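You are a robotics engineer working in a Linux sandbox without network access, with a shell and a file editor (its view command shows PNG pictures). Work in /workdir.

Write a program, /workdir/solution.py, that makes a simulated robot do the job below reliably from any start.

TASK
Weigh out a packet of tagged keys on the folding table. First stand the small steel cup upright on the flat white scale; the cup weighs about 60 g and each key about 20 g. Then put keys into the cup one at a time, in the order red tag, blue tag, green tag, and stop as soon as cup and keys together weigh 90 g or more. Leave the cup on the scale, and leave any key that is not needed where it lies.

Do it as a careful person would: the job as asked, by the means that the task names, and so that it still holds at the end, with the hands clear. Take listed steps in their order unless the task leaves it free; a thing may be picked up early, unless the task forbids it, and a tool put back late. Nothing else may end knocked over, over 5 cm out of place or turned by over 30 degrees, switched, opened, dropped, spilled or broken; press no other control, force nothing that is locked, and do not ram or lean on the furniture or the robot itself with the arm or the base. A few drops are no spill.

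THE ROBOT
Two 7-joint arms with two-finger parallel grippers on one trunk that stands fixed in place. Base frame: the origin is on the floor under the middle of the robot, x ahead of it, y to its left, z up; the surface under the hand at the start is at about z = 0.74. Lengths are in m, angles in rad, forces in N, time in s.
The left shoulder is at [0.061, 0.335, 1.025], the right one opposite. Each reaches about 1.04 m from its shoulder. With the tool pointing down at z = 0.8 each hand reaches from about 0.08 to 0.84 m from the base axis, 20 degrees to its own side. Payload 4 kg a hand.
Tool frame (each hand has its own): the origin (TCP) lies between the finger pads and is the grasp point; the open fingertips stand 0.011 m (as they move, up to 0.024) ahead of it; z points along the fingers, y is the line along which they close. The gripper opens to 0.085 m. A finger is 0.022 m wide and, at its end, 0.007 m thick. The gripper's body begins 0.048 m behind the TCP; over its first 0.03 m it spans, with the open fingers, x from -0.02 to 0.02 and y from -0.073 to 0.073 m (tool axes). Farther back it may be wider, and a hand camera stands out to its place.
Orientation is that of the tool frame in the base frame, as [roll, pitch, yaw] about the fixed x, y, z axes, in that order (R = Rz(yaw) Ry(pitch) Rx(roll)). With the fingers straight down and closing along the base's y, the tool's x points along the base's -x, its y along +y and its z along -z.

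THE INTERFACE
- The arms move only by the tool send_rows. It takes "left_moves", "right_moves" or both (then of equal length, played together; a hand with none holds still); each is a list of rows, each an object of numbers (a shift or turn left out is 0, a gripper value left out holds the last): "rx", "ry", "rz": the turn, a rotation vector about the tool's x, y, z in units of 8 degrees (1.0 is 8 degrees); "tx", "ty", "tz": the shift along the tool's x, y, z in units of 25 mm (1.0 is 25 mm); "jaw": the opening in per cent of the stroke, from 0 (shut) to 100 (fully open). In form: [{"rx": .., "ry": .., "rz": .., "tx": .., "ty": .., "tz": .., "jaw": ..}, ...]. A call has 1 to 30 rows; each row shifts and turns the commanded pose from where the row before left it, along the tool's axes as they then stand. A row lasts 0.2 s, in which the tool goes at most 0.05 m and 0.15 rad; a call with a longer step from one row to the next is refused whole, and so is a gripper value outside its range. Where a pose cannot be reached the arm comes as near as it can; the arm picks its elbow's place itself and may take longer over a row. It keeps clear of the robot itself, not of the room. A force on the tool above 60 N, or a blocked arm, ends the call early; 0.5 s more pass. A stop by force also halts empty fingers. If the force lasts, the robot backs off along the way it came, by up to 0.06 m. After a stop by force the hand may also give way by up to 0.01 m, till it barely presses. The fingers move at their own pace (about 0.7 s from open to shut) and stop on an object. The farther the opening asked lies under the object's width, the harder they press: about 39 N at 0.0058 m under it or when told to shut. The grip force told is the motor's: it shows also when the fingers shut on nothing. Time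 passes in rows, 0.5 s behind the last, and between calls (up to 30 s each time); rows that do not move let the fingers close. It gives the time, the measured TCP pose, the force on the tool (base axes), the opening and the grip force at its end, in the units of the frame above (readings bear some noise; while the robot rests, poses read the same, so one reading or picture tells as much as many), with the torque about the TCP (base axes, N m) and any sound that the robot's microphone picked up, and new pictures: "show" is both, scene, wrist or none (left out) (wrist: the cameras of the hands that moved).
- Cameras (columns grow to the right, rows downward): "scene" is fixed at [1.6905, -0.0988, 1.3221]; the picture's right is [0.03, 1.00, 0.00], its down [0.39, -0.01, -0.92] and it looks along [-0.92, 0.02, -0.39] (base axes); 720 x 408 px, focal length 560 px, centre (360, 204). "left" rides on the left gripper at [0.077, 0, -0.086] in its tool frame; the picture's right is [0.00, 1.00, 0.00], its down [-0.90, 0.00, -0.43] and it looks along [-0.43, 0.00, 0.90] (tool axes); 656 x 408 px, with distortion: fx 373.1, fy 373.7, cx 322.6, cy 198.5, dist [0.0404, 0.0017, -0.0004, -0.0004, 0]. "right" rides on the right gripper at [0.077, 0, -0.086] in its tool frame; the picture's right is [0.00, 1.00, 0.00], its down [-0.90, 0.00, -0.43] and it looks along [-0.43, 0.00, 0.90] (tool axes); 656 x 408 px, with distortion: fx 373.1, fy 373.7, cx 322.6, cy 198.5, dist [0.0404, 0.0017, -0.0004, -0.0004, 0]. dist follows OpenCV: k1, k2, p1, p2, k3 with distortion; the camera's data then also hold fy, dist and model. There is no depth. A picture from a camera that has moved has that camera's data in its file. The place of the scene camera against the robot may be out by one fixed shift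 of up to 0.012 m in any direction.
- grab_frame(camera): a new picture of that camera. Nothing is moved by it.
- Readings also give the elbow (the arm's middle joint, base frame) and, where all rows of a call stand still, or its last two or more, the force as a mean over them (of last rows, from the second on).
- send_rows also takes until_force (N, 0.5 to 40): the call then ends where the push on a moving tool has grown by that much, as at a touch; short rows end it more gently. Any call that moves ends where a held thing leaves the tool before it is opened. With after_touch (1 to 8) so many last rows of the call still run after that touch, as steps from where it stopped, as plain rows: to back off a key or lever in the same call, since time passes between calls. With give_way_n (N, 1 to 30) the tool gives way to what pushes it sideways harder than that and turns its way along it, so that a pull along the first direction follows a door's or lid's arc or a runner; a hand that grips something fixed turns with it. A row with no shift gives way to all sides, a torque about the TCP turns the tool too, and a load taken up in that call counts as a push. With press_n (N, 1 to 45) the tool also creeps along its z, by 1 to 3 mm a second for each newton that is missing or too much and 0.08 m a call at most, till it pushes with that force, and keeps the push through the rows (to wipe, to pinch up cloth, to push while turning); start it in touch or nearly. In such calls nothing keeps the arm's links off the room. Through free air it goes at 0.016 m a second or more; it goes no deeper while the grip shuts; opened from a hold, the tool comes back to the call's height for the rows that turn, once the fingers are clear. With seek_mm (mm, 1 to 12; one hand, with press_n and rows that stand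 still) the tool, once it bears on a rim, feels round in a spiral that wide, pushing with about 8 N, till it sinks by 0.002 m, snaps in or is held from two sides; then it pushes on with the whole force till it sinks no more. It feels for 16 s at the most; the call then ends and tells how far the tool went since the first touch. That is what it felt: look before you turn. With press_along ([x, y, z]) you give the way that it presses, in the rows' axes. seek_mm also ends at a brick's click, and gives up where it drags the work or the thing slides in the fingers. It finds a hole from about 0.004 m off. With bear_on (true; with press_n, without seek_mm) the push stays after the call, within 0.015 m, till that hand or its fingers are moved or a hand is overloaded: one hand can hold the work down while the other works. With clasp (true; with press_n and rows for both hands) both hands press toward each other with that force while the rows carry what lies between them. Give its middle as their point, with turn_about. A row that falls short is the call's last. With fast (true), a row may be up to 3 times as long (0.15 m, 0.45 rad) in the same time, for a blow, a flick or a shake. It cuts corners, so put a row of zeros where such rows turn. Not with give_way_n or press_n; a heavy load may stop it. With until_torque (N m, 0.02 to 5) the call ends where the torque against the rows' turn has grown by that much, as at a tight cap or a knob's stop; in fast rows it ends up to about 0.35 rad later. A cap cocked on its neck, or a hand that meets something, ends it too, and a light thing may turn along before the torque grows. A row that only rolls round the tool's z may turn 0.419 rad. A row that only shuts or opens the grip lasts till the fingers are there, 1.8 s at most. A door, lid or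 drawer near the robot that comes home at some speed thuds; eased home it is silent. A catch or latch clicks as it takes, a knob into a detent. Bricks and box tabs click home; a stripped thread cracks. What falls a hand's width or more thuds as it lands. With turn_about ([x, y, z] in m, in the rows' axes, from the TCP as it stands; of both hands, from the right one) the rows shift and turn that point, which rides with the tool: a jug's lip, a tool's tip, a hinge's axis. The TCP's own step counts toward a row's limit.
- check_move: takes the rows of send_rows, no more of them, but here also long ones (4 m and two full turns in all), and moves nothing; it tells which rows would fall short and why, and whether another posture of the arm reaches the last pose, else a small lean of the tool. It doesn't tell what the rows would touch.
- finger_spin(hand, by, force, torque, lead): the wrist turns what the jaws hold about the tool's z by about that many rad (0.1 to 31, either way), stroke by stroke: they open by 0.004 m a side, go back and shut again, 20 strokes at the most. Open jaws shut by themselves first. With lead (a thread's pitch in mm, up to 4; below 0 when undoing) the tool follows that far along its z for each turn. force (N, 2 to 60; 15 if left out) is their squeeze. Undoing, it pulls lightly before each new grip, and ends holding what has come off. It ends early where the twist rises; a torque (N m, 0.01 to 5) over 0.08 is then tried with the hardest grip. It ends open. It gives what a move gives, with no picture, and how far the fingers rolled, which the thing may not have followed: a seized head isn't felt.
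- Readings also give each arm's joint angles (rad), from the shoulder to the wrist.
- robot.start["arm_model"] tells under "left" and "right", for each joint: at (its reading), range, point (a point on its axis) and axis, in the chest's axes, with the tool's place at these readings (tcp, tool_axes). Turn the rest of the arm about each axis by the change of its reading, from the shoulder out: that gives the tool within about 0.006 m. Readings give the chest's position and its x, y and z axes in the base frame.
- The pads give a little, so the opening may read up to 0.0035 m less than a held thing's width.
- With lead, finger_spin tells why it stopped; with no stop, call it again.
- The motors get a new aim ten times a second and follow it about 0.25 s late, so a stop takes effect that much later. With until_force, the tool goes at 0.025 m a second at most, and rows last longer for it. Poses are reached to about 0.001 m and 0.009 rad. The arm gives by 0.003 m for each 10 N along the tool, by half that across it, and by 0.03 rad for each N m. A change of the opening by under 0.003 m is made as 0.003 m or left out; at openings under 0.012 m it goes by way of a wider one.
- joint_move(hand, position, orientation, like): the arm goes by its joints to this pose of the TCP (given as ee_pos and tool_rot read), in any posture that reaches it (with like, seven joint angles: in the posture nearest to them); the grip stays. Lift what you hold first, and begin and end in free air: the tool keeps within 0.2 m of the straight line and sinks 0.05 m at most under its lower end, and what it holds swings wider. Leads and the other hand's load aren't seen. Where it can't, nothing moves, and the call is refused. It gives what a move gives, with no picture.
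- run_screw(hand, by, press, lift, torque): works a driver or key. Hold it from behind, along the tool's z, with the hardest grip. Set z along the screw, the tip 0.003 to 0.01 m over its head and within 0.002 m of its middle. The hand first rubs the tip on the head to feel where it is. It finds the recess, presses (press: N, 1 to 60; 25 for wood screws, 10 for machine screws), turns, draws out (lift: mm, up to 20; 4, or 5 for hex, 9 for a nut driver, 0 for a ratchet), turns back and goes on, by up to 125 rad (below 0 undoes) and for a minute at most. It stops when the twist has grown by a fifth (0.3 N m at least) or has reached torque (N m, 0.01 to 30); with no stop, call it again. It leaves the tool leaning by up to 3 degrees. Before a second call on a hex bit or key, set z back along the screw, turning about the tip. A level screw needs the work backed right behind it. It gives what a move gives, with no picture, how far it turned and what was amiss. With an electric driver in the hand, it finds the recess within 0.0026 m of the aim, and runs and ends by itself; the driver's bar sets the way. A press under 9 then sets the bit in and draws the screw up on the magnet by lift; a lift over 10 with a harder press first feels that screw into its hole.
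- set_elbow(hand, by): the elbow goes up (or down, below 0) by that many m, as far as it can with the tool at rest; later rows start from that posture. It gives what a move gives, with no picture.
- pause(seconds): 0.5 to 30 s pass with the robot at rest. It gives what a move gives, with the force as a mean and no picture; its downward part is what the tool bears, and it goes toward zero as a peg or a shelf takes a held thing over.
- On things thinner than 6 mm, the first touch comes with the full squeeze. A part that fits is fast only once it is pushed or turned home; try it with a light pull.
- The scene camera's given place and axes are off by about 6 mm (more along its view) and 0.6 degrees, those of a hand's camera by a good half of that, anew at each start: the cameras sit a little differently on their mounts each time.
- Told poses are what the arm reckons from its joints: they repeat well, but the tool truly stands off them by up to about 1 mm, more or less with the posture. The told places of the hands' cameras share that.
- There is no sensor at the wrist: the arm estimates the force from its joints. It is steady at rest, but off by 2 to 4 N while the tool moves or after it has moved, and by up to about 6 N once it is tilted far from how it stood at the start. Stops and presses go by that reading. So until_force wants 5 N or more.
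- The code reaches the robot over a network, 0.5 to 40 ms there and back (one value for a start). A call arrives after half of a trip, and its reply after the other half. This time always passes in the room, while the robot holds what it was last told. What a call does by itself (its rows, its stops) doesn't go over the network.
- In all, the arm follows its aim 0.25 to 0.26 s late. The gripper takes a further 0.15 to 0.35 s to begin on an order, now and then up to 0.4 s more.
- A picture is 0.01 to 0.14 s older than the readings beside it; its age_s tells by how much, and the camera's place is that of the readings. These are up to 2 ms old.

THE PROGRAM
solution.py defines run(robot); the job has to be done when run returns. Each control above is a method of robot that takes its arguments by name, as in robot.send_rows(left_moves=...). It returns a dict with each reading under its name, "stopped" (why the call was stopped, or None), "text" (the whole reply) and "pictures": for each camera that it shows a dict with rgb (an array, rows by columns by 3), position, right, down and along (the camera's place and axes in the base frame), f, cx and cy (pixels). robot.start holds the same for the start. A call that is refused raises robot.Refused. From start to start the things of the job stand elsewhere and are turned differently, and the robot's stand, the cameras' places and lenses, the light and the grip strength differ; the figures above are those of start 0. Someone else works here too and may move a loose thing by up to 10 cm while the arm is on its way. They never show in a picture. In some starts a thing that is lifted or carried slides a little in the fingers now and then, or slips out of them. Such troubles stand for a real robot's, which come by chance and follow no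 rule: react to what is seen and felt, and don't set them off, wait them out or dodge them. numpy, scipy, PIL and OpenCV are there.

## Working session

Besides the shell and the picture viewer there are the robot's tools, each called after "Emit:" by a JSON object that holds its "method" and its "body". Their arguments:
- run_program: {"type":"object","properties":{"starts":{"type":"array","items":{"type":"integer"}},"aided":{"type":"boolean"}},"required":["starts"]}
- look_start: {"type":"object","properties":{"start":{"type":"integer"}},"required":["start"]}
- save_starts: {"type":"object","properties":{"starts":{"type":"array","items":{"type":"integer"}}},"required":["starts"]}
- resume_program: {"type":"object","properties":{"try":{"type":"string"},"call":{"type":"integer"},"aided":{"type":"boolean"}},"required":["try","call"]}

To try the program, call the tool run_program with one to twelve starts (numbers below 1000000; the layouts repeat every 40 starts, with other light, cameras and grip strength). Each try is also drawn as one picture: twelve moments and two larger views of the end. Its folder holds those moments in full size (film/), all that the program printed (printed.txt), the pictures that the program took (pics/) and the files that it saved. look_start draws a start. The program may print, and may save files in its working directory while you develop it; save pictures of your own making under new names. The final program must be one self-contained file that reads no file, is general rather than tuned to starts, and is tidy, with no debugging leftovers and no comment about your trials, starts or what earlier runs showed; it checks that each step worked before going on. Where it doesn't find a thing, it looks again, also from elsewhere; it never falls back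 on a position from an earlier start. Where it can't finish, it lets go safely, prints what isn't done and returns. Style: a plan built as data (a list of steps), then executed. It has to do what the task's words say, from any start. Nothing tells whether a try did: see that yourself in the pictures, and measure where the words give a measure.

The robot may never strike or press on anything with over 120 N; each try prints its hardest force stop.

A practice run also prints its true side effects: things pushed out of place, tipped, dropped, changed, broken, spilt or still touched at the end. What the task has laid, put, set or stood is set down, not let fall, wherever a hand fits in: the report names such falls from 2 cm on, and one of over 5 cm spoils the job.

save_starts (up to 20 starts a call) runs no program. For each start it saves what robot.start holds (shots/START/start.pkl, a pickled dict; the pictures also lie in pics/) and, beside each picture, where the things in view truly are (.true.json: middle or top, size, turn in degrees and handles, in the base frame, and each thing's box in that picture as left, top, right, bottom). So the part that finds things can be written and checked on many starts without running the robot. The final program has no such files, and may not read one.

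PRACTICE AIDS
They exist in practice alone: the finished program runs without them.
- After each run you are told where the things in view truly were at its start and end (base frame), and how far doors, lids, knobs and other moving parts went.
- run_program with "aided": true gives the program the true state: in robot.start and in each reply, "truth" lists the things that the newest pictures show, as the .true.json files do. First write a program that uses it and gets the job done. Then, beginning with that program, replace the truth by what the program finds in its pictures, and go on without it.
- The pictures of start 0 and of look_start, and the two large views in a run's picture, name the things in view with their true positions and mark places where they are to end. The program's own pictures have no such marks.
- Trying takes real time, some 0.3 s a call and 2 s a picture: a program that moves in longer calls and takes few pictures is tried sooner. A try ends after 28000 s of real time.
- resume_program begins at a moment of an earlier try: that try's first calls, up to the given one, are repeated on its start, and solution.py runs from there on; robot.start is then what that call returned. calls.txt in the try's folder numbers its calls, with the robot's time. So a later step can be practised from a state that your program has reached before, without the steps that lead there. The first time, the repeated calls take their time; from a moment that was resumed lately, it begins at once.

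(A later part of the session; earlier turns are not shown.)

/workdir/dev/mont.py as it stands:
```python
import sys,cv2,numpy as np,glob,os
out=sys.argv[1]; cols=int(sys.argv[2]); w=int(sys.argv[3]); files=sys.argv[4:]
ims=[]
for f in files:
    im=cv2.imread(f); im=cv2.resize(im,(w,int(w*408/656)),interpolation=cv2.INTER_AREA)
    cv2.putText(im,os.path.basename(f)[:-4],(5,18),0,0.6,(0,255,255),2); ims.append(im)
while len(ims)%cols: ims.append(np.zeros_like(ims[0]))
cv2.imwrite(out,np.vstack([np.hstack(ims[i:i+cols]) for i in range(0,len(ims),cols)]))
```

View /workdir/view/m1.png

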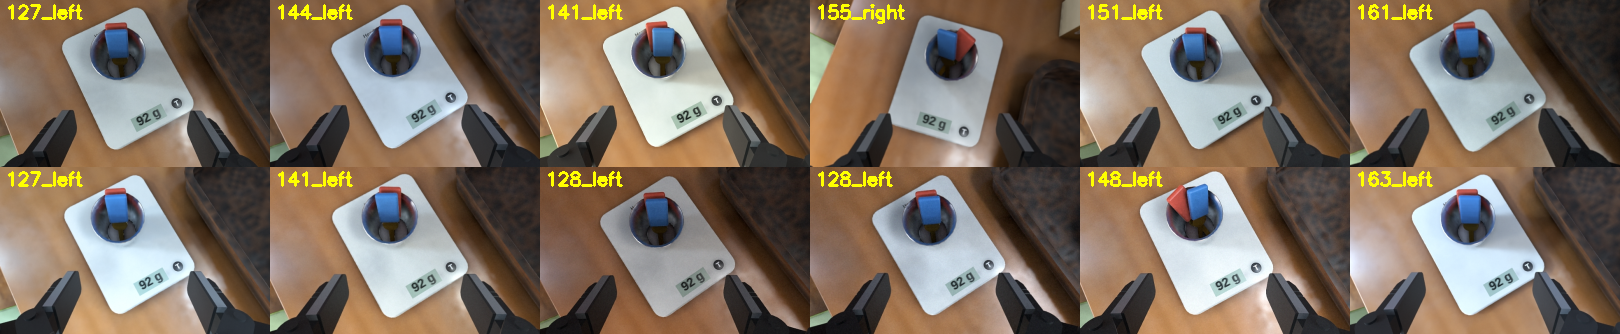

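View /workdir/runs/021_start235/film.png

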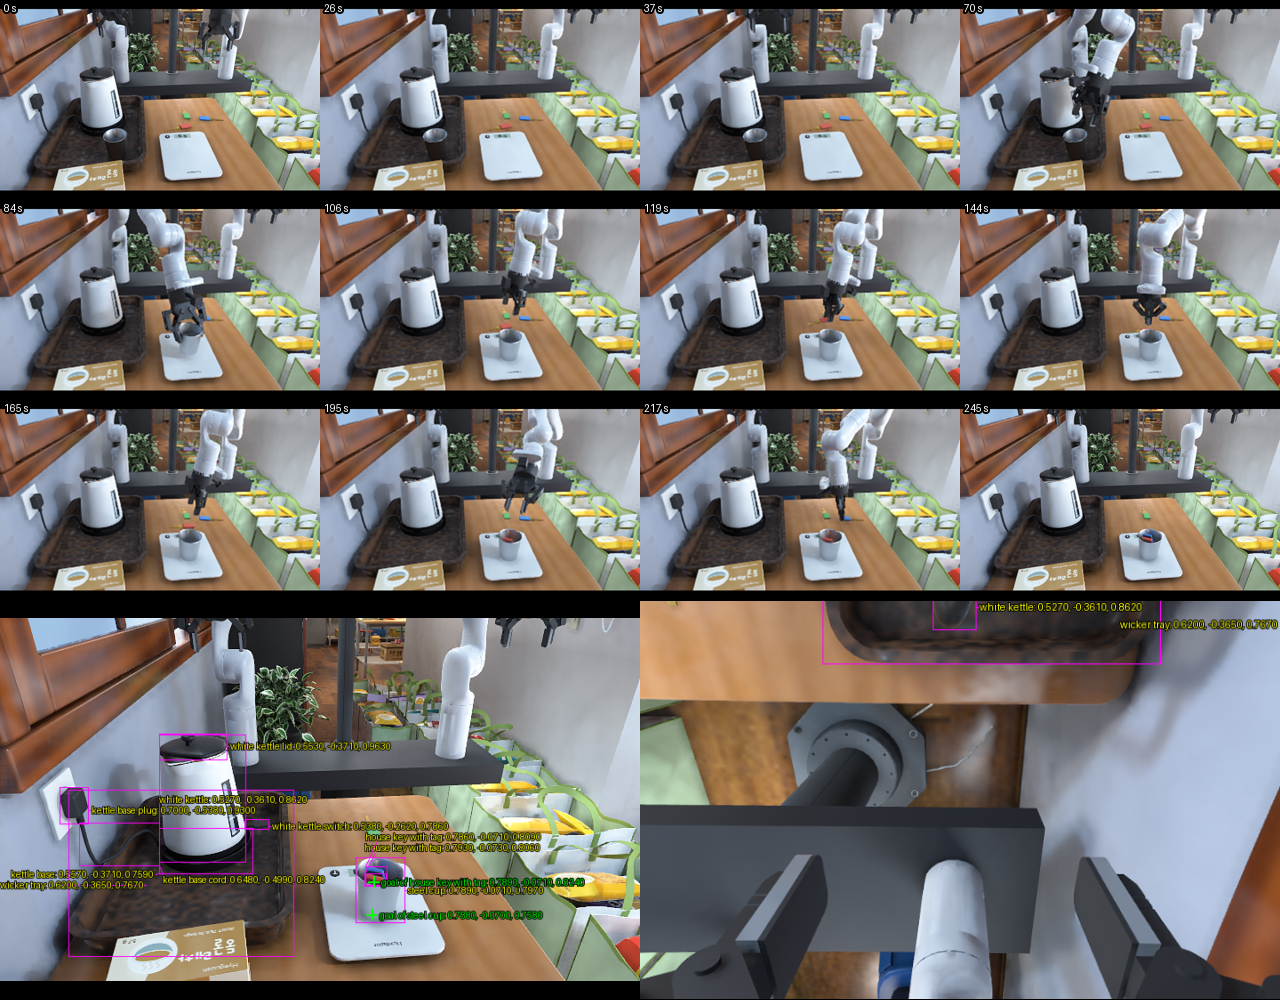

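Emit:
{"method": "run_program", "body": {"starts": [236,237,238,239,4029,8030,12001,16002,20035,24028]}}

```text
start 236: the program ran to its end; ended at 295 s after 175 calls; force stops 0; side effects: none; picture: runs/022_start236/film.png
truly, at the start (base frame, m): steel cup middle [0.85, -0.3, 0.787], turned -90.0 degrees; packing scale pan top [0.888, -0.07, 0.758], turned -90.0 degrees; house key with tag middle [0.629, -0.138, 0.744], turned -21.0 degrees; house key with tag middle [0.701, 0.119, 0.744], turned 46.0 degrees; white kettle lid middle [0.653, -0.371, 0.963], turned to -0.0 degrees (shut 0.0, open 82.0); white kettle middle [0.627, -0.361, 0.862], turned 160.0 degrees; white kettle switch middle [0.638, -0.262, 0.786], turned to 0.0 degrees (shut 0.0, open 14.0); house key with tag middle [0.594, -0.02, 0.744], turned -90.0 degrees
truly, at the end (base frame, m): steel cup middle [0.888, -0.073, 0.797], turned -25.0 degrees; packing scale pan top [0.888, -0.07, 0.758], turned -90.0 degrees; house key with tag middle [0.893, -0.076, 0.806], turned -115.0 degrees; house key with tag middle [0.887, -0.072, 0.809], turned -115.0 degrees; white kettle lid middle [0.653, -0.371, 0.963], turned to -0.0 degrees (shut 0.0, open 82.0); white kettle middle [0.627, -0.361, 0.862], turned 160.0 degrees; white kettle switch middle [0.638, -0.262, 0.786], turned to 0.0 degrees (shut 0.0, open 14.0)
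truly, parts that move: white kettle lid turns from 0 (shut) to 82 (open) degrees: -0 at the start, -0 to -0 on the way, -0 at the end; white kettle switch turns from 0 (shut) to 14 (open) degrees: 0 at the start, 0 to 0 on the way, 0 at the end; packing scale tare button slides from 0 (shut) to 2 (open) mm: -0 at the start, -0 to -0 on the way, -0 at the end
The cup with 0 keys weighs 60 g.
The cup with 1 keys weighs 76 g.
Setback in 'put the blue key in the cup, if it is needed': the left hand was stopped in row 13 (left hand): the held thing left the tool; the commanded pose is now the measured one
The cup with 1 keys weighs 76 g.
Setback in 'put the blue key in the cup, if it is needed': the left hand was stopped in row 19 (left hand): the held thing left the tool; the commanded pose is now the measured one
The cup with 1 keys weighs 76 g.
Setback in 'put the blue key in the cup, if it is needed': it was not felt under the fingers
The cup with 2 keys weighs 92 g.

start 237: the program ran to its end; ended at 171 s after 106 calls; force stops 0; side effects: none; picture: runs/022_start237/film.png
truly, at the start (base frame, m): steel cup middle [0.8, -0.25, 0.787], turned -90.0 degrees; packing scale pan top [0.838, -0.02, 0.758], turned -90.0 degrees; house key with tag middle [0.62, -0.067, 0.744], turned -160.0 degrees; house key with tag middle [0.64, 0.12, 0.744], turned -140.0 degrees; white kettle lid middle [0.603, -0.321, 0.963], turned to -0.0 degrees (shut 0.0, open 82.0); white kettle middle [0.577, -0.311, 0.862], turned 160.0 degrees; kettle base plug middle [0.75, -0.488, 0.93], turned 180.0 degrees; kettle base cord middle [0.698, -0.449, 0.824]; white kettle switch middle [0.588, -0.212, 0.786], turned to 0.0 degrees (shut 0.0, open 14.0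); kettle base middle [0.607, -0.321, 0.759], turned 160.0 degrees; wicker tray middle [0.67, -0.315, 0.767], turned -90.0 degrees; house key with tag middle [0.544, 0.03, 0.744], turned -90.0 degrees; packing scale tare button middle [0.734, -0.075, 0.759], slid to -0.0 (shut 0.0, open 0.002)
truly, at the end (base frame, m): steel cup middle [0.836, -0.018, 0.797], turned -18.0 degrees; packing scale pan top [0.838, -0.02, 0.758], turned -90.0 degrees; house key with tag middle [0.841, -0.02, 0.807], turned -116.0 degrees; house key with tag middle [0.834, -0.018, 0.808], turned -117.0 degrees; white kettle lid middle [0.603, -0.321, 0.963], turned to -0.0 degrees (shut 0.0, open 82.0); white kettle middle [0.577, -0.311, 0.862], turned 160.0 degrees; white kettle switch middle [0.588, -0.212, 0.786], turned to 0.0 degrees (shut 0.0, open 14.0); kettle base middle [0.607, -0.321, 0.759], turned 160.0 degrees
truly, parts that move: white kettle lid turns from 0 (shut) to 82 (open) degrees: -0 at the start, -0 to -0 on the way, -0 at the end; white kettle switch turns from 0 (shut) to 14 (open) degrees: 0 at the start, 0 to 0 on the way, 0 at the end; packing scale tare button slides from 0 (shut) to 2 (open) mm: -0 at the start, -0 to -0 on the way, -0 at the end
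The cup with 0 keys weighs 60 g.
The cup with 1 keys weighs 76 g.
The cup with 2 keys weighs 92 g.

start 238: the program ran to its end; ended at 203 s after 120 calls; force stops 0; side effects: none; picture: runs/022_start238/film.png
truly, at the start (base frame, m): steel cup middle [0.75, -0.3, 0.787], turned -90.0 degrees; packing scale pan top [0.788, -0.07, 0.758], turned -90.0 degrees; house key with tag middle [0.567, -0.125, 0.744], turned 156.0 degrees; house key with tag middle [0.623, 0.119, 0.744], turned 158.0 degrees; white kettle lid middle [0.553, -0.371, 0.963], turned to -0.0 degrees (shut 0.0, open 82.0); white kettle middle [0.527, -0.361, 0.862], turned 160.0 degrees; house key with tag middle [0.494, -0.02, 0.744], turned -90.0 degrees; white kettle switch middle [0.538, -0.262, 0.786], turned to 0.0 degrees (shut 0.0, open 14.0); kettle base middle [0.557, -0.371, 0.759], turned 160.0 degrees
truly, at the end (base frame, m): steel cup middle [0.79, -0.068, 0.797], turned -31.0 degrees; packing scale pan top [0.788, -0.07, 0.758], turned -90.0 degrees; house key with tag middle [0.795, -0.071, 0.806], turned -121.0 degrees; house key with tag middle [0.789, -0.066, 0.809], turned -121.0 degrees; white kettle lid middle [0.553, -0.371, 0.963], turned to -0.0 degrees (shut 0.0, open 82.0); white kettle middle [0.527, -0.361, 0.862], turned 160.0 degrees; white kettle switch middle [0.538, -0.262, 0.786], turned to 0.0 degrees (shut 0.0, open 14.0); kettle base middle [0.557, -0.371, 0.759], turned 160.0 degrees; kettle base plug middle [0.7, -0.538, 0.93], turned 180.0 degrees; kettle base cord middle [0.648, -0.499, 0.824]; wicker tray middle [0.62, -0.365, 0.767], turned -90.0 degrees
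truly, parts that move: white kettle lid turns from 0 (shut) to 82 (open) degrees: -0 at the start, -0 to -0 on the way, -0 at the end; white kettle switch turns from 0 (shut) to 14 (open) degrees: 0 at the start, 0 to 0 on the way, 0 at the end; packing scale tare button slides from 0 (shut) to 2 (open) mm: -0 at the start, -0 to -0 on the way, -0 at the end
The cup with 0 keys weighs 60 g.
Setback in 'put the red key in the cup, if it is needed': it is no longer where it was
The cup with 1 keys weighs 76 g.
The cup with 2 keys weighs 92 g.

start 239: the program ran to its end; ended at 189 s after 112 calls; force stops 0; side effects: none; picture: runs/022_start239/film.png
truly, at the start (base frame, m): steel cup middle [0.8, -0.3, 0.787], turned -90.0 degrees; packing scale pan top [0.838, -0.07, 0.758], turned -90.0 degrees; house key with tag middle [0.57, -0.15, 0.744], turned -61.0 degrees; house key with tag middle [0.651, 0.025, 0.744], turned 41.0 degrees; white kettle lid middle [0.603, -0.37, 0.963], turned to -0.0 degrees (shut 0.0, open 82.0); white kettle middle [0.577, -0.36, 0.862], turned 160.0 degrees; white kettle switch middle [0.588, -0.261, 0.786], turned to 0.0 degrees (shut 0.0, open 14.0); kettle base middle [0.607, -0.371, 0.759], turned 160.0 degrees; wicker tray middle [0.67, -0.365, 0.767], turned -90.0 degrees; kettle base plug middle [0.75, -0.538, 0.93], turned -180.0 degrees; kettle base cord middle [0.698, -0.498, 0.824]
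truly, at the end (base frame, m): steel cup middle [0.84, -0.068, 0.797], turned -21.0 degrees; packing scale pan top [0.838, -0.07, 0.758], turned -90.0 degrees; house key with tag middle [0.845, -0.07, 0.806], turned -114.0 degrees; house key with tag middle [0.838, -0.068, 0.809], turned -115.0 degrees; white kettle lid middle [0.603, -0.37, 0.963], turned to -0.0 degrees (shut 0.0, open 82.0); white kettle middle [0.577, -0.36, 0.862], turned 160.0 degrees; white kettle switch middle [0.588, -0.261, 0.786], turned to 0.0 degrees (shut 0.0, open 14.0); kettle base middle [0.607, -0.371, 0.759], turned 160.0 degrees
truly, parts that move: white kettle lid turns from 0 (shut) to 82 (open) degrees: -0 at the start, -0 to -0 on the way, -0 at the end; white kettle switch turns from 0 (shut) to 14 (open) degrees: 0 at the start, 0 to 0 on the way, 0 at the end; packing scale tare button slides from 0 (shut) to 2 (open) mm: -0 at the start, -0 to -0 on the way, -0 at the end
The cup with 0 keys weighs 60 g.
The cup with 1 keys weighs 76 g.
The cup with 2 keys weighs 92 g.

start 4029: the program ran to its end; ended at 243 s after 138 calls; force stops 0; side effects: none; picture: runs/022_start4029/film.png
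truly, at the start (base frame, m): steel cup middle [0.75, -0.35, 0.787], turned -90.0 degrees; packing scale pan top [0.788, -0.12, 0.758], turned -90.0 degrees; house key with tag middle [0.628, -0.182, 0.744], turned 0.0 degrees; house key with tag middle [0.722, 0.008, 0.744], turned 107.0 degrees; white kettle lid middle [0.553, -0.42, 0.963], turned to -0.0 degrees (shut 0.0, open 82.0); white kettle middle [0.527, -0.41, 0.862], turned 160.0 degrees; white kettle switch middle [0.538, -0.311, 0.786], turned to 0.0 degrees (shut 0.0, open 14.0); kettle base plug middle [0.7, -0.588, 0.93], turned -180.0 degrees; kettle base middle [0.557, -0.421, 0.759], turned 160.0 degrees; kettle base cord middle [0.648, -0.548, 0.824]; wicker tray middle [0.62, -0.415, 0.767], turned -90.0 degrees; house key with tag middle [0.494, -0.07, 0.744], turned -90.0 degrees; packing scale tare button middle [0.684, -0.175, 0.759], slid to -0.0 (shut 0.0, open 0.002); packing scale middle [0.77, -0.12, 0.749], turned -90.0 degrees
truly, at the end (base frame, m): steel cup middle [0.788, -0.119, 0.797], turned -25.0 degrees; packing scale pan top [0.788, -0.12, 0.758], turned -90.0 degrees; house key with tag middle [0.792, -0.122, 0.806], turned -128.0 degrees; house key with tag middle [0.786, -0.119, 0.809], turned -128.0 degrees; white kettle lid middle [0.553, -0.42, 0.963], turned to -0.0 degrees (shut 0.0, open 82.0); white kettle middle [0.527, -0.41, 0.862], turned 160.0 degrees; white kettle switch middle [0.538, -0.311, 0.786], turned to 0.0 degrees (shut 0.0, open 14.0); kettle base middle [0.557, -0.421, 0.759], turned 160.0 degrees
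truly, parts that move: white kettle lid turns from 0 (shut) to 82 (open) degrees: -0 at the start, -0 to -0 on the way, -0 at the end; white kettle switch turns from 0 (shut) to 14 (open) degrees: 0 at the start, 0 to 0 on the way, 0 at the end; packing scale tare button slides from 0 (shut) to 2 (open) mm: -0 at the start, -0 to -0 on the way, -0 at the end
The cup with 0 keys weighs 60 g.
Setback in 'put the red key in the cup, if it is needed': it is no longer where it was
The cup with 1 keys weighs 76 g.
The cup with 2 keys weighs 92 g.

start 8030: the program ran to its end; ended at 182 s after 106 calls; force stops 0; side effects: none; picture: runs/022_start8030/film.png
truly, at the start (base frame, m): steel cup middle [0.8, -0.3, 0.787], turned -90.0 degrees; packing scale pan top [0.838, -0.07, 0.758], turned -90.0 degrees; house key with tag middle [0.622, -0.124, 0.744], turned 113.0 degrees; house key with tag middle [0.671, 0.094, 0.744], turned 154.0 degrees; white kettle lid middle [0.603, -0.371, 0.963], turned to -0.0 degrees (shut 0.0, open 82.0); white kettle middle [0.577, -0.361, 0.862], turned 160.0 degrees; house key with tag middle [0.544, -0.02, 0.744], turned -90.0 degrees; white kettle switch middle [0.588, -0.262, 0.786], turned to 0.0 degrees (shut 0.0, open 14.0); kettle base middle [0.607, -0.371, 0.759], turned 160.0 degrees
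truly, at the end (base frame, m): steel cup middle [0.837, -0.07, 0.797], turned -24.0 degrees; packing scale pan top [0.838, -0.07, 0.758], turned -90.0 degrees; house key with tag middle [0.842, -0.072, 0.806], turned -115.0 degrees; house key with tag middle [0.834, -0.072, 0.809], turned -117.0 degrees; white kettle lid middle [0.603, -0.371, 0.963], turned to -0.0 degrees (shut 0.0, open 82.0); white kettle middle [0.577, -0.361, 0.862], turned 160.0 degrees; white kettle switch middle [0.588, -0.262, 0.786], turned to 0.0 degrees (shut 0.0, open 14.0); kettle base middle [0.607, -0.371, 0.759], turned 160.0 degrees
truly, parts that move: white kettle lid turns from 0 (shut) to 82 (open) degrees: -0 at the start, -0 to -0 on the way, -0 at the end; white kettle switch turns from 0 (shut) to 14 (open) degrees: 0 at the start, 0 to 0 on the way, 0 at the end; packing scale tare button slides from 0 (shut) to 2 (open) mm: -0 at the start, -0 to -0 on the way, -0 at the end
The cup with 0 keys weighs 60 g.
The cup with 1 keys weighs 76 g.
The cup with 2 keys weighs 92 g.

start 12001: the program ran to its end; ended at 182 s after 108 calls; force stops 0; side effects: none; picture: runs/022_start12001/film.png
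truly, at the start (base frame, m): steel cup middle [0.8, -0.35, 0.787], turned -90.0 degrees; packing scale pan top [0.838, -0.12, 0.758], turned -90.0 degrees; house key with tag middle [0.614, -0.161, 0.744], turned -103.0 degrees; house key with tag middle [0.649, -0.061, 0.744], turned 7.0 degrees; white kettle lid middle [0.603, -0.421, 0.963], turned to -0.0 degrees (shut 0.0, open 82.0); white kettle middle [0.577, -0.411, 0.862], turned 160.0 degrees; white kettle switch middle [0.588, -0.312, 0.786], turned to 0.0 degrees (shut 0.0, open 14.0); kettle base plug middle [0.75, -0.588, 0.93], turned 180.0 degrees; kettle base middle [0.607, -0.421, 0.759], turned 160.0 degrees; kettle base cord middle [0.698, -0.549, 0.824]; wicker tray middle [0.67, -0.415, 0.767], turned -90.0 degrees; house key with tag middle [0.544, -0.07, 0.744], turned -90.0 degrees
truly, at the end (base frame, m): steel cup middle [0.84, -0.119, 0.797], turned -25.0 degrees; packing scale pan top [0.838, -0.12, 0.758], turned -90.0 degrees; house key with tag middle [0.844, -0.119, 0.806], turned -72.0 degrees; house key with tag middle [0.837, -0.124, 0.809], turned -90.0 degrees; white kettle lid middle [0.603, -0.421, 0.963], turned to -0.0 degrees (shut 0.0, open 82.0); white kettle middle [0.577, -0.411, 0.862], turned 160.0 degrees; white kettle switch middle [0.588, -0.312, 0.786], turned to 0.0 degrees (shut 0.0, open 14.0); kettle base middle [0.607, -0.421, 0.759], turned 160.0 degrees
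truly, parts that move: white kettle lid turns from 0 (shut) to 82 (open) degrees: -0 at the start, -0 to -0 on the way, -0 at the end; white kettle switch turns from 0 (shut) to 14 (open) degrees: 0 at the start, 0 to 0 on the way, 0 at the end; packing scale tare button slides from 0 (shut) to 2 (open) mm: -0 at the start, -0 to -0 on the way, -0 at the end
The cup with 0 keys weighs 60 g.
The cup with 1 keys weighs 76 g.
The cup with 2 keys weighs 92 g.

start 16002: the program ran to its end; ended at 187 s after 109 calls; force stops 0; side effects: none; picture: runs/022_start16002/film.png
truly, at the start (base frame, m): steel cup middle [0.8, -0.3, 0.787], turned -90.0 degrees; packing scale pan top [0.838, -0.07, 0.758], turned -90.0 degrees; house key with tag middle [0.603, -0.108, 0.744], turned 62.0 degrees; house key with tag middle [0.591, 0.048, 0.744], turned -56.0 degrees; white kettle lid middle [0.603, -0.371, 0.963], turned to -0.0 degrees (shut 0.0, open 82.0); white kettle middle [0.577, -0.361, 0.862], turned 160.0 degrees; white kettle switch middle [0.588, -0.262, 0.786], turned to 0.0 degrees (shut 0.0, open 14.0); kettle base middle [0.607, -0.371, 0.759], turned 160.0 degrees; wicker tray middle [0.67, -0.365, 0.767], turned -90.0 degrees; house key with tag middle [0.544, -0.02, 0.744], turned -90.0 degrees; kettle base cord middle [0.698, -0.499, 0.824]; kettle base plug middle [0.75, -0.538, 0.93], turned 180.0 degrees; packing scale tare button middle [0.734, -0.125, 0.759], slid to -0.0 (shut 0.0, open 0.002)
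truly, at the end (base frame, m): steel cup middle [0.838, -0.068, 0.797], turned -23.0 degrees; packing scale pan top [0.838, -0.07, 0.758], turned -90.0 degrees; house key with tag middle [0.843, -0.07, 0.806], turned -113.0 degrees; house key with tag middle [0.836, -0.068, 0.808], turned -113.0 degrees; white kettle lid middle [0.603, -0.371, 0.963], turned to -0.0 degrees (shut 0.0, open 82.0); white kettle middle [0.577, -0.361, 0.862], turned 160.0 degrees; white kettle switch middle [0.588, -0.262, 0.786], turned to 0.0 degrees (shut 0.0, open 14.0); kettle base middle [0.607, -0.371, 0.759], turned 160.0 degrees
truly, parts that move: white kettle lid turns from 0 (shut) to 82 (open) degrees: -0 at the start, -0 to -0 on the way, -0 at the end; white kettle switch turns from 0 (shut) to 14 (open) degrees: 0 at the start, 0 to 0 on the way, 0 at the end; packing scale tare button slides from 0 (shut) to 2 (open) mm: -0 at the start, -0 to -0 on the way, -0 at the end
The cup with 0 keys weighs 60 g.
The cup with 1 keys weighs 76 g.
The cup with 2 keys weighs 92 g.

start 20035: the program ran to its end; ended at 176 s after 108 calls; force stops 0; side effects: none; picture: runs/022_start20035/film.png
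truly, at the start (base frame, m): steel cup middle [0.75, -0.3, 0.787], turned -90.0 degrees; packing scale pan top [0.788, -0.07, 0.758], turned -90.0 degrees; house key with tag middle [0.608, -0.068, 0.744], turned 14.0 degrees; house key with tag middle [0.557, 0.081, 0.744], turned 167.0 degrees; white kettle lid middle [0.553, -0.371, 0.963], turned to -0.0 degrees (shut 0.0, open 82.0); white kettle middle [0.527, -0.361, 0.862], turned 160.0 degrees; white kettle switch middle [0.538, -0.262, 0.786], turned to 0.0 degrees (shut 0.0, open 14.0); kettle base middle [0.557, -0.371, 0.759], turned 160.0 degrees; wicker tray middle [0.62, -0.365, 0.767], turned -90.0 degrees; kettle base plug middle [0.7, -0.538, 0.93], turned 180.0 degrees; kettle base cord middle [0.648, -0.499, 0.824]; packing scale tare button middle [0.684, -0.125, 0.759], slid to -0.0 (shut 0.0, open 0.002); house key with tag middle [0.494, -0.02, 0.744], turned -90.0 degrees
truly, at the end (base frame, m): steel cup middle [0.786, -0.074, 0.797], turned -31.0 degrees; packing scale pan top [0.788, -0.07, 0.758], turned -90.0 degrees; house key with tag middle [0.791, -0.076, 0.806], turned -120.0 degrees; house key with tag middle [0.786, -0.07, 0.809], turned -118.0 degrees; white kettle lid middle [0.553, -0.371, 0.963], turned to -0.0 degrees (shut 0.0, open 82.0); white kettle middle [0.527, -0.361, 0.862], turned 160.0 degrees; white kettle switch middle [0.538, -0.262, 0.786], turned to 0.0 degrees (shut 0.0, open 14.0); kettle base middle [0.557, -0.371, 0.759], turned 160.0 degrees; kettle base plug middle [0.7, -0.538, 0.93], turned 180.0 degrees; kettle base cord middle [0.648, -0.499, 0.824]; wicker tray middle [0.62, -0.365, 0.767], turned -90.0 degrees
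truly, parts that move: white kettle lid turns from 0 (shut) to 82 (open) degrees: -0 at the start, -0 to -0 on the way, -0 at the end; white kettle switch turns from 0 (shut) to 14 (open) degrees: 0 at the start, 0 to 0 on the way, 0 at the end; packing scale tare button slides from 0 (shut) to 2 (open) mm: -0 at the start, -0 to -0 on the way, -0 at the end
The cup with 0 keys weighs 60 g.
The cup with 1 keys weighs 76 g.
The cup with 2 keys weighs 92 g.

start 24028: the program ran to its end; ended at 255 s after 148 calls; force stops 0; side effects: none; picture: runs/022_start24028/film.png
truly, at the start (base frame, m): steel cup middle [0.75, -0.3, 0.787], turned -90.0 degrees; packing scale pan top [0.788, -0.07, 0.758], turned -90.0 degrees; house key with tag middle [0.55, -0.104, 0.744], turned 175.0 degrees; house key with tag middle [0.554, 0.064, 0.744], turned 122.0 degrees; white kettle lid middle [0.553, -0.371, 0.963], turned to -0.0 degrees (shut 0.0, open 82.0); white kettle middle [0.527, -0.361, 0.862], turned 160.0 degrees; white kettle switch middle [0.538, -0.262, 0.786], turned to 0.0 degrees (shut 0.0, open 14.0); house key with tag middle [0.494, -0.02, 0.744], turned -90.0 degrees; kettle base middle [0.557, -0.371, 0.759], turned 160.0 degrees
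truly, at the end (base frame, m): steel cup middle [0.787, -0.07, 0.797], turned -20.0 degrees; packing scale pan top [0.788, -0.07, 0.758], turned -90.0 degrees; house key with tag middle [0.793, -0.07, 0.806], turned -111.0 degrees; house key with tag middle [0.785, -0.072, 0.808], turned -112.0 degrees; white kettle lid middle [0.553, -0.371, 0.963], turned to -0.0 degrees (shut 0.0, open 82.0); white kettle middle [0.527, -0.361, 0.862], turned 160.0 degrees; white kettle switch middle [0.538, -0.262, 0.786], turned to 0.0 degrees (shut 0.0, open 14.0); kettle base middle [0.557, -0.371, 0.759], turned 160.0 degrees; kettle base plug middle [0.7, -0.538, 0.93], turned 180.0 degrees; kettle base cord middle [0.648, -0.499, 0.824]; wicker tray middle [0.62, -0.365, 0.767], turned -90.0 degrees
truly, parts that move: white kettle lid turns from 0 (shut) to 82 (open) degrees: -0 at the start, -0 to -0 on the way, -0 at the end; white kettle switch turns from 0 (shut) to 14 (open) degrees: 0 at the start, 0 to 0 on the way, 0 at the end; packing scale tare button slides from 0 (shut) to 2 (open) mm: -0 at the start, -0 to -0 on the way, -0 at the end
The cup with 0 keys weighs 60 g.
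The cup with 1 keys weighs 76 g.
Setback in 'put the blue key in the cup, if it is needed': the left hand was stopped in row 5 (left hand): the held thing left the tool; the commanded pose is now the measured one
The cup with 1 keys weighs 76 g.
Setback in 'put the blue key in the cup, if it is needed': the left hand was stopped in row 5 (left hand): the held thing left the tool; the commanded pose is now the measured one
The cup with 1 keys weighs 76 g.
The cup with 2 keys weighs 92 g.
```

```bash
cd /workdir && ls runs | tail -15 && wc -l solution.py && python3 dev/mont.py view/m1.png 5 320 $(for d in runs/022_start*; do ls $d/pics/*.png | tail -1; done)
```

```text
021_start231
021_start232
021_start233
021_start234
021_start235
022_start12001
022_start16002
022_start20035
022_start236
022_start237
022_start238
022_start239
022_start24028
022_start4029
022_start8030
1338 solution.py
```

```bash
cd /workdir && for d in runs/022_start*; do echo "== $d"; cat $d/printed.txt | tail -14; done; ls runs/022_start236 runs/022_start236/pics
```

```text
== runs/022_start12001
The cup with 0 keys weighs 60 g.
The cup with 1 keys weighs 76 g.
The cup with 2 keys weighs 92 g.
== runs/022_start16002
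The cup with 0 keys weighs 60 g.
The cup with 1 keys weighs 76 g.
The cup with 2 keys weighs 92 g.
== runs/022_start20035
The cup with 0 keys weighs 60 g.
The cup with 1 keys weighs 76 g.
The cup with 2 keys weighs 92 g.
== runs/022_start236
The cup with 0 keys weighs 60 g.
The cup with 1 keys weighs 76 g.
Setback in 'put the blue key in the cup, if it is needed': the left hand was stopped in row 13 (left hand): the held thing left the tool; the commanded pose is now the measured one
The cup with 1 keys weighs 76 g.
Setback in 'put the blue key in the cup, if it is needed': the left hand was stopped in row 19 (left hand): the held thing left the tool; the commanded pose is now the measured one
The cup with 1 keys weighs 76 g.
Setback in 'put the blue key in the cup, if it is needed': it was not felt under the fingers
The cup with 2 keys weighs 92 g.
== runs/022_start237
The cup with 0 keys weighs 60 g.
The cup with 1 keys weighs 76 g.
The cup with 2 keys weighs 92 g.
== runs/022_start238
The cup with 0 keys weighs 60 g.
Setback in 'put the red key in the cup, if it is needed': it is no longer where it was
The cup with 1 keys weighs 76 g.
The cup with 2 keys weighs 92 g.
== runs/022_start239
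The cup with 0 keys weighs 60 g.
The cup with 1 keys weighs 76 g.
The cup with 2 keys weighs 92 g.
== runs/022_start24028
The cup with 0 keys weighs 60 g.
The cup with 1 keys weighs 76 g.
Setback in 'put the blue key in the cup, if it is needed': the left hand was stopped in row 5 (left hand): the held thing left the tool; the commanded pose is now the measured one
The cup with 1 keys weighs 76 g.
Setback in 'put the blue key in the cup, if it is needed': the left hand was stopped in row 5 (left hand): the held thing left the tool; the commanded pose is now the measured one
The cup with 1 keys weighs 76 g.
The cup with 2 keys weighs 92 g.
== runs/022_start4029
The cup with 0 keys weighs 60 g.
Setback in 'put the red key in the cup, if it is needed': it is no longer where it was
The cup with 1 keys weighs 76 g.
The cup with 2 keys weighs 92 g.
== runs/022_start8030
The cup with 0 keys weighs 60 g.
The cup with 1 keys weighs 76 g.
The cup with 2 keys weighs 92 g.
runs/022_start236:
calls.txt
film
film.png
pics
printed.txt
solution.py

runs/022_start236/pics:
000_left.json
000_left.png
000_right.json
000_right.png
000_scene.json
000_scene.png
009_right.json
009_right.png
012_right.json
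012_right.png
016_right.json
016_right.png
019_right.json
019_right.png
023_right.json
023_right.png
026_right.json
026_right.png
030_right.json
030_right.png
033_right.json
033_right.png
037_right.json
037_right.png
040_right.json
040_right.png
044_right.json
044_right.png
047_right.json
047_right.png
051_right.json
051_right.png
054_right.json
054_right.png
058_right.json
058_right.png
069_right.json
069_right.png
076_left.json
076_left.png
080_left.json
080_left.png
089_left.json
089_left.png
100_left.json
100_left.png
106_left.json
106_left.png
109_left.json
109_left.png
122_left.json
122_left.png
126_left.json
126_left.png
132_left.json
132_left.png
135_left.json
135_left.png
148_left.json
148_left.png
152_left.json
152_left.png
162_left.json
162_left.png
167_left.json
167_left.png
178_left.json
178_left.png
183_left.json
183_left.png
186_left.json
186_left.png
194_left.json
194_left.png
204_left.json
204_left.png
```

View /workdir/view/m1.png

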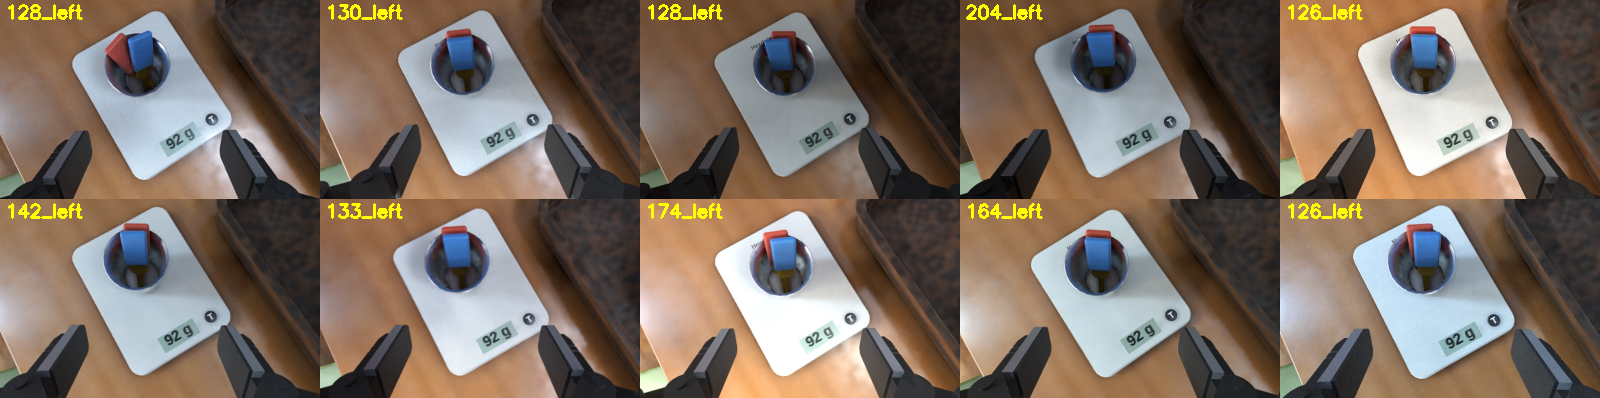

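```bash
cd /workdir && cmp solution.py runs/022_start236/solution.py && echo same; python3 -m py_compile solution.py && echo ok; grep -n "open(\|imwrite\|imread\|pickle\|truth" solution.py | head; python3 dev/mont.py view/m2.png 5 400 $(for d in runs/022_start*; do ls $d/film/*.png | tail -1; done); ls runs/022_start236/film
```

```text
same
ok
00_0s.png
01_24s.png
02_41s.png
03_70s.png
04_94s.png
05_112s.png
06_126s.png
07_151s.png
08_180s.png
09_215s.png
10_255s.png
11_295s.png
```

View /workdir/view/m2.png

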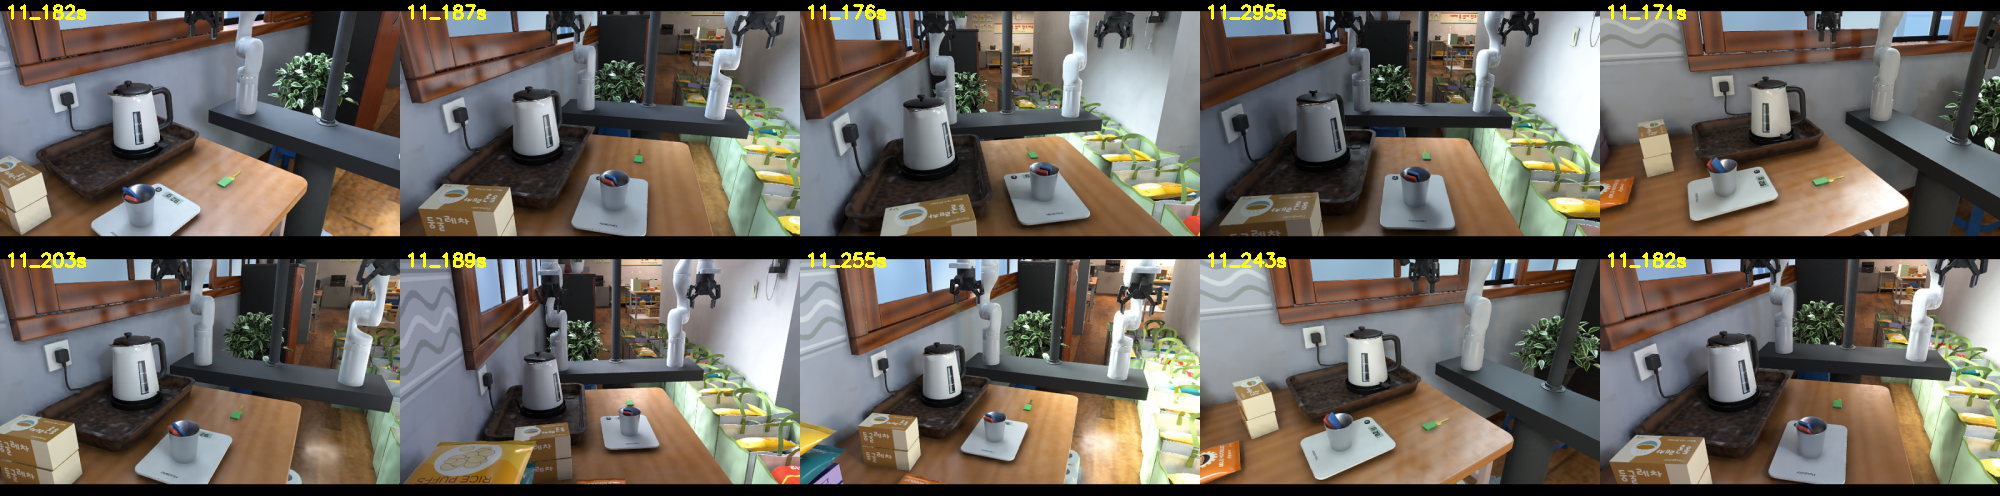

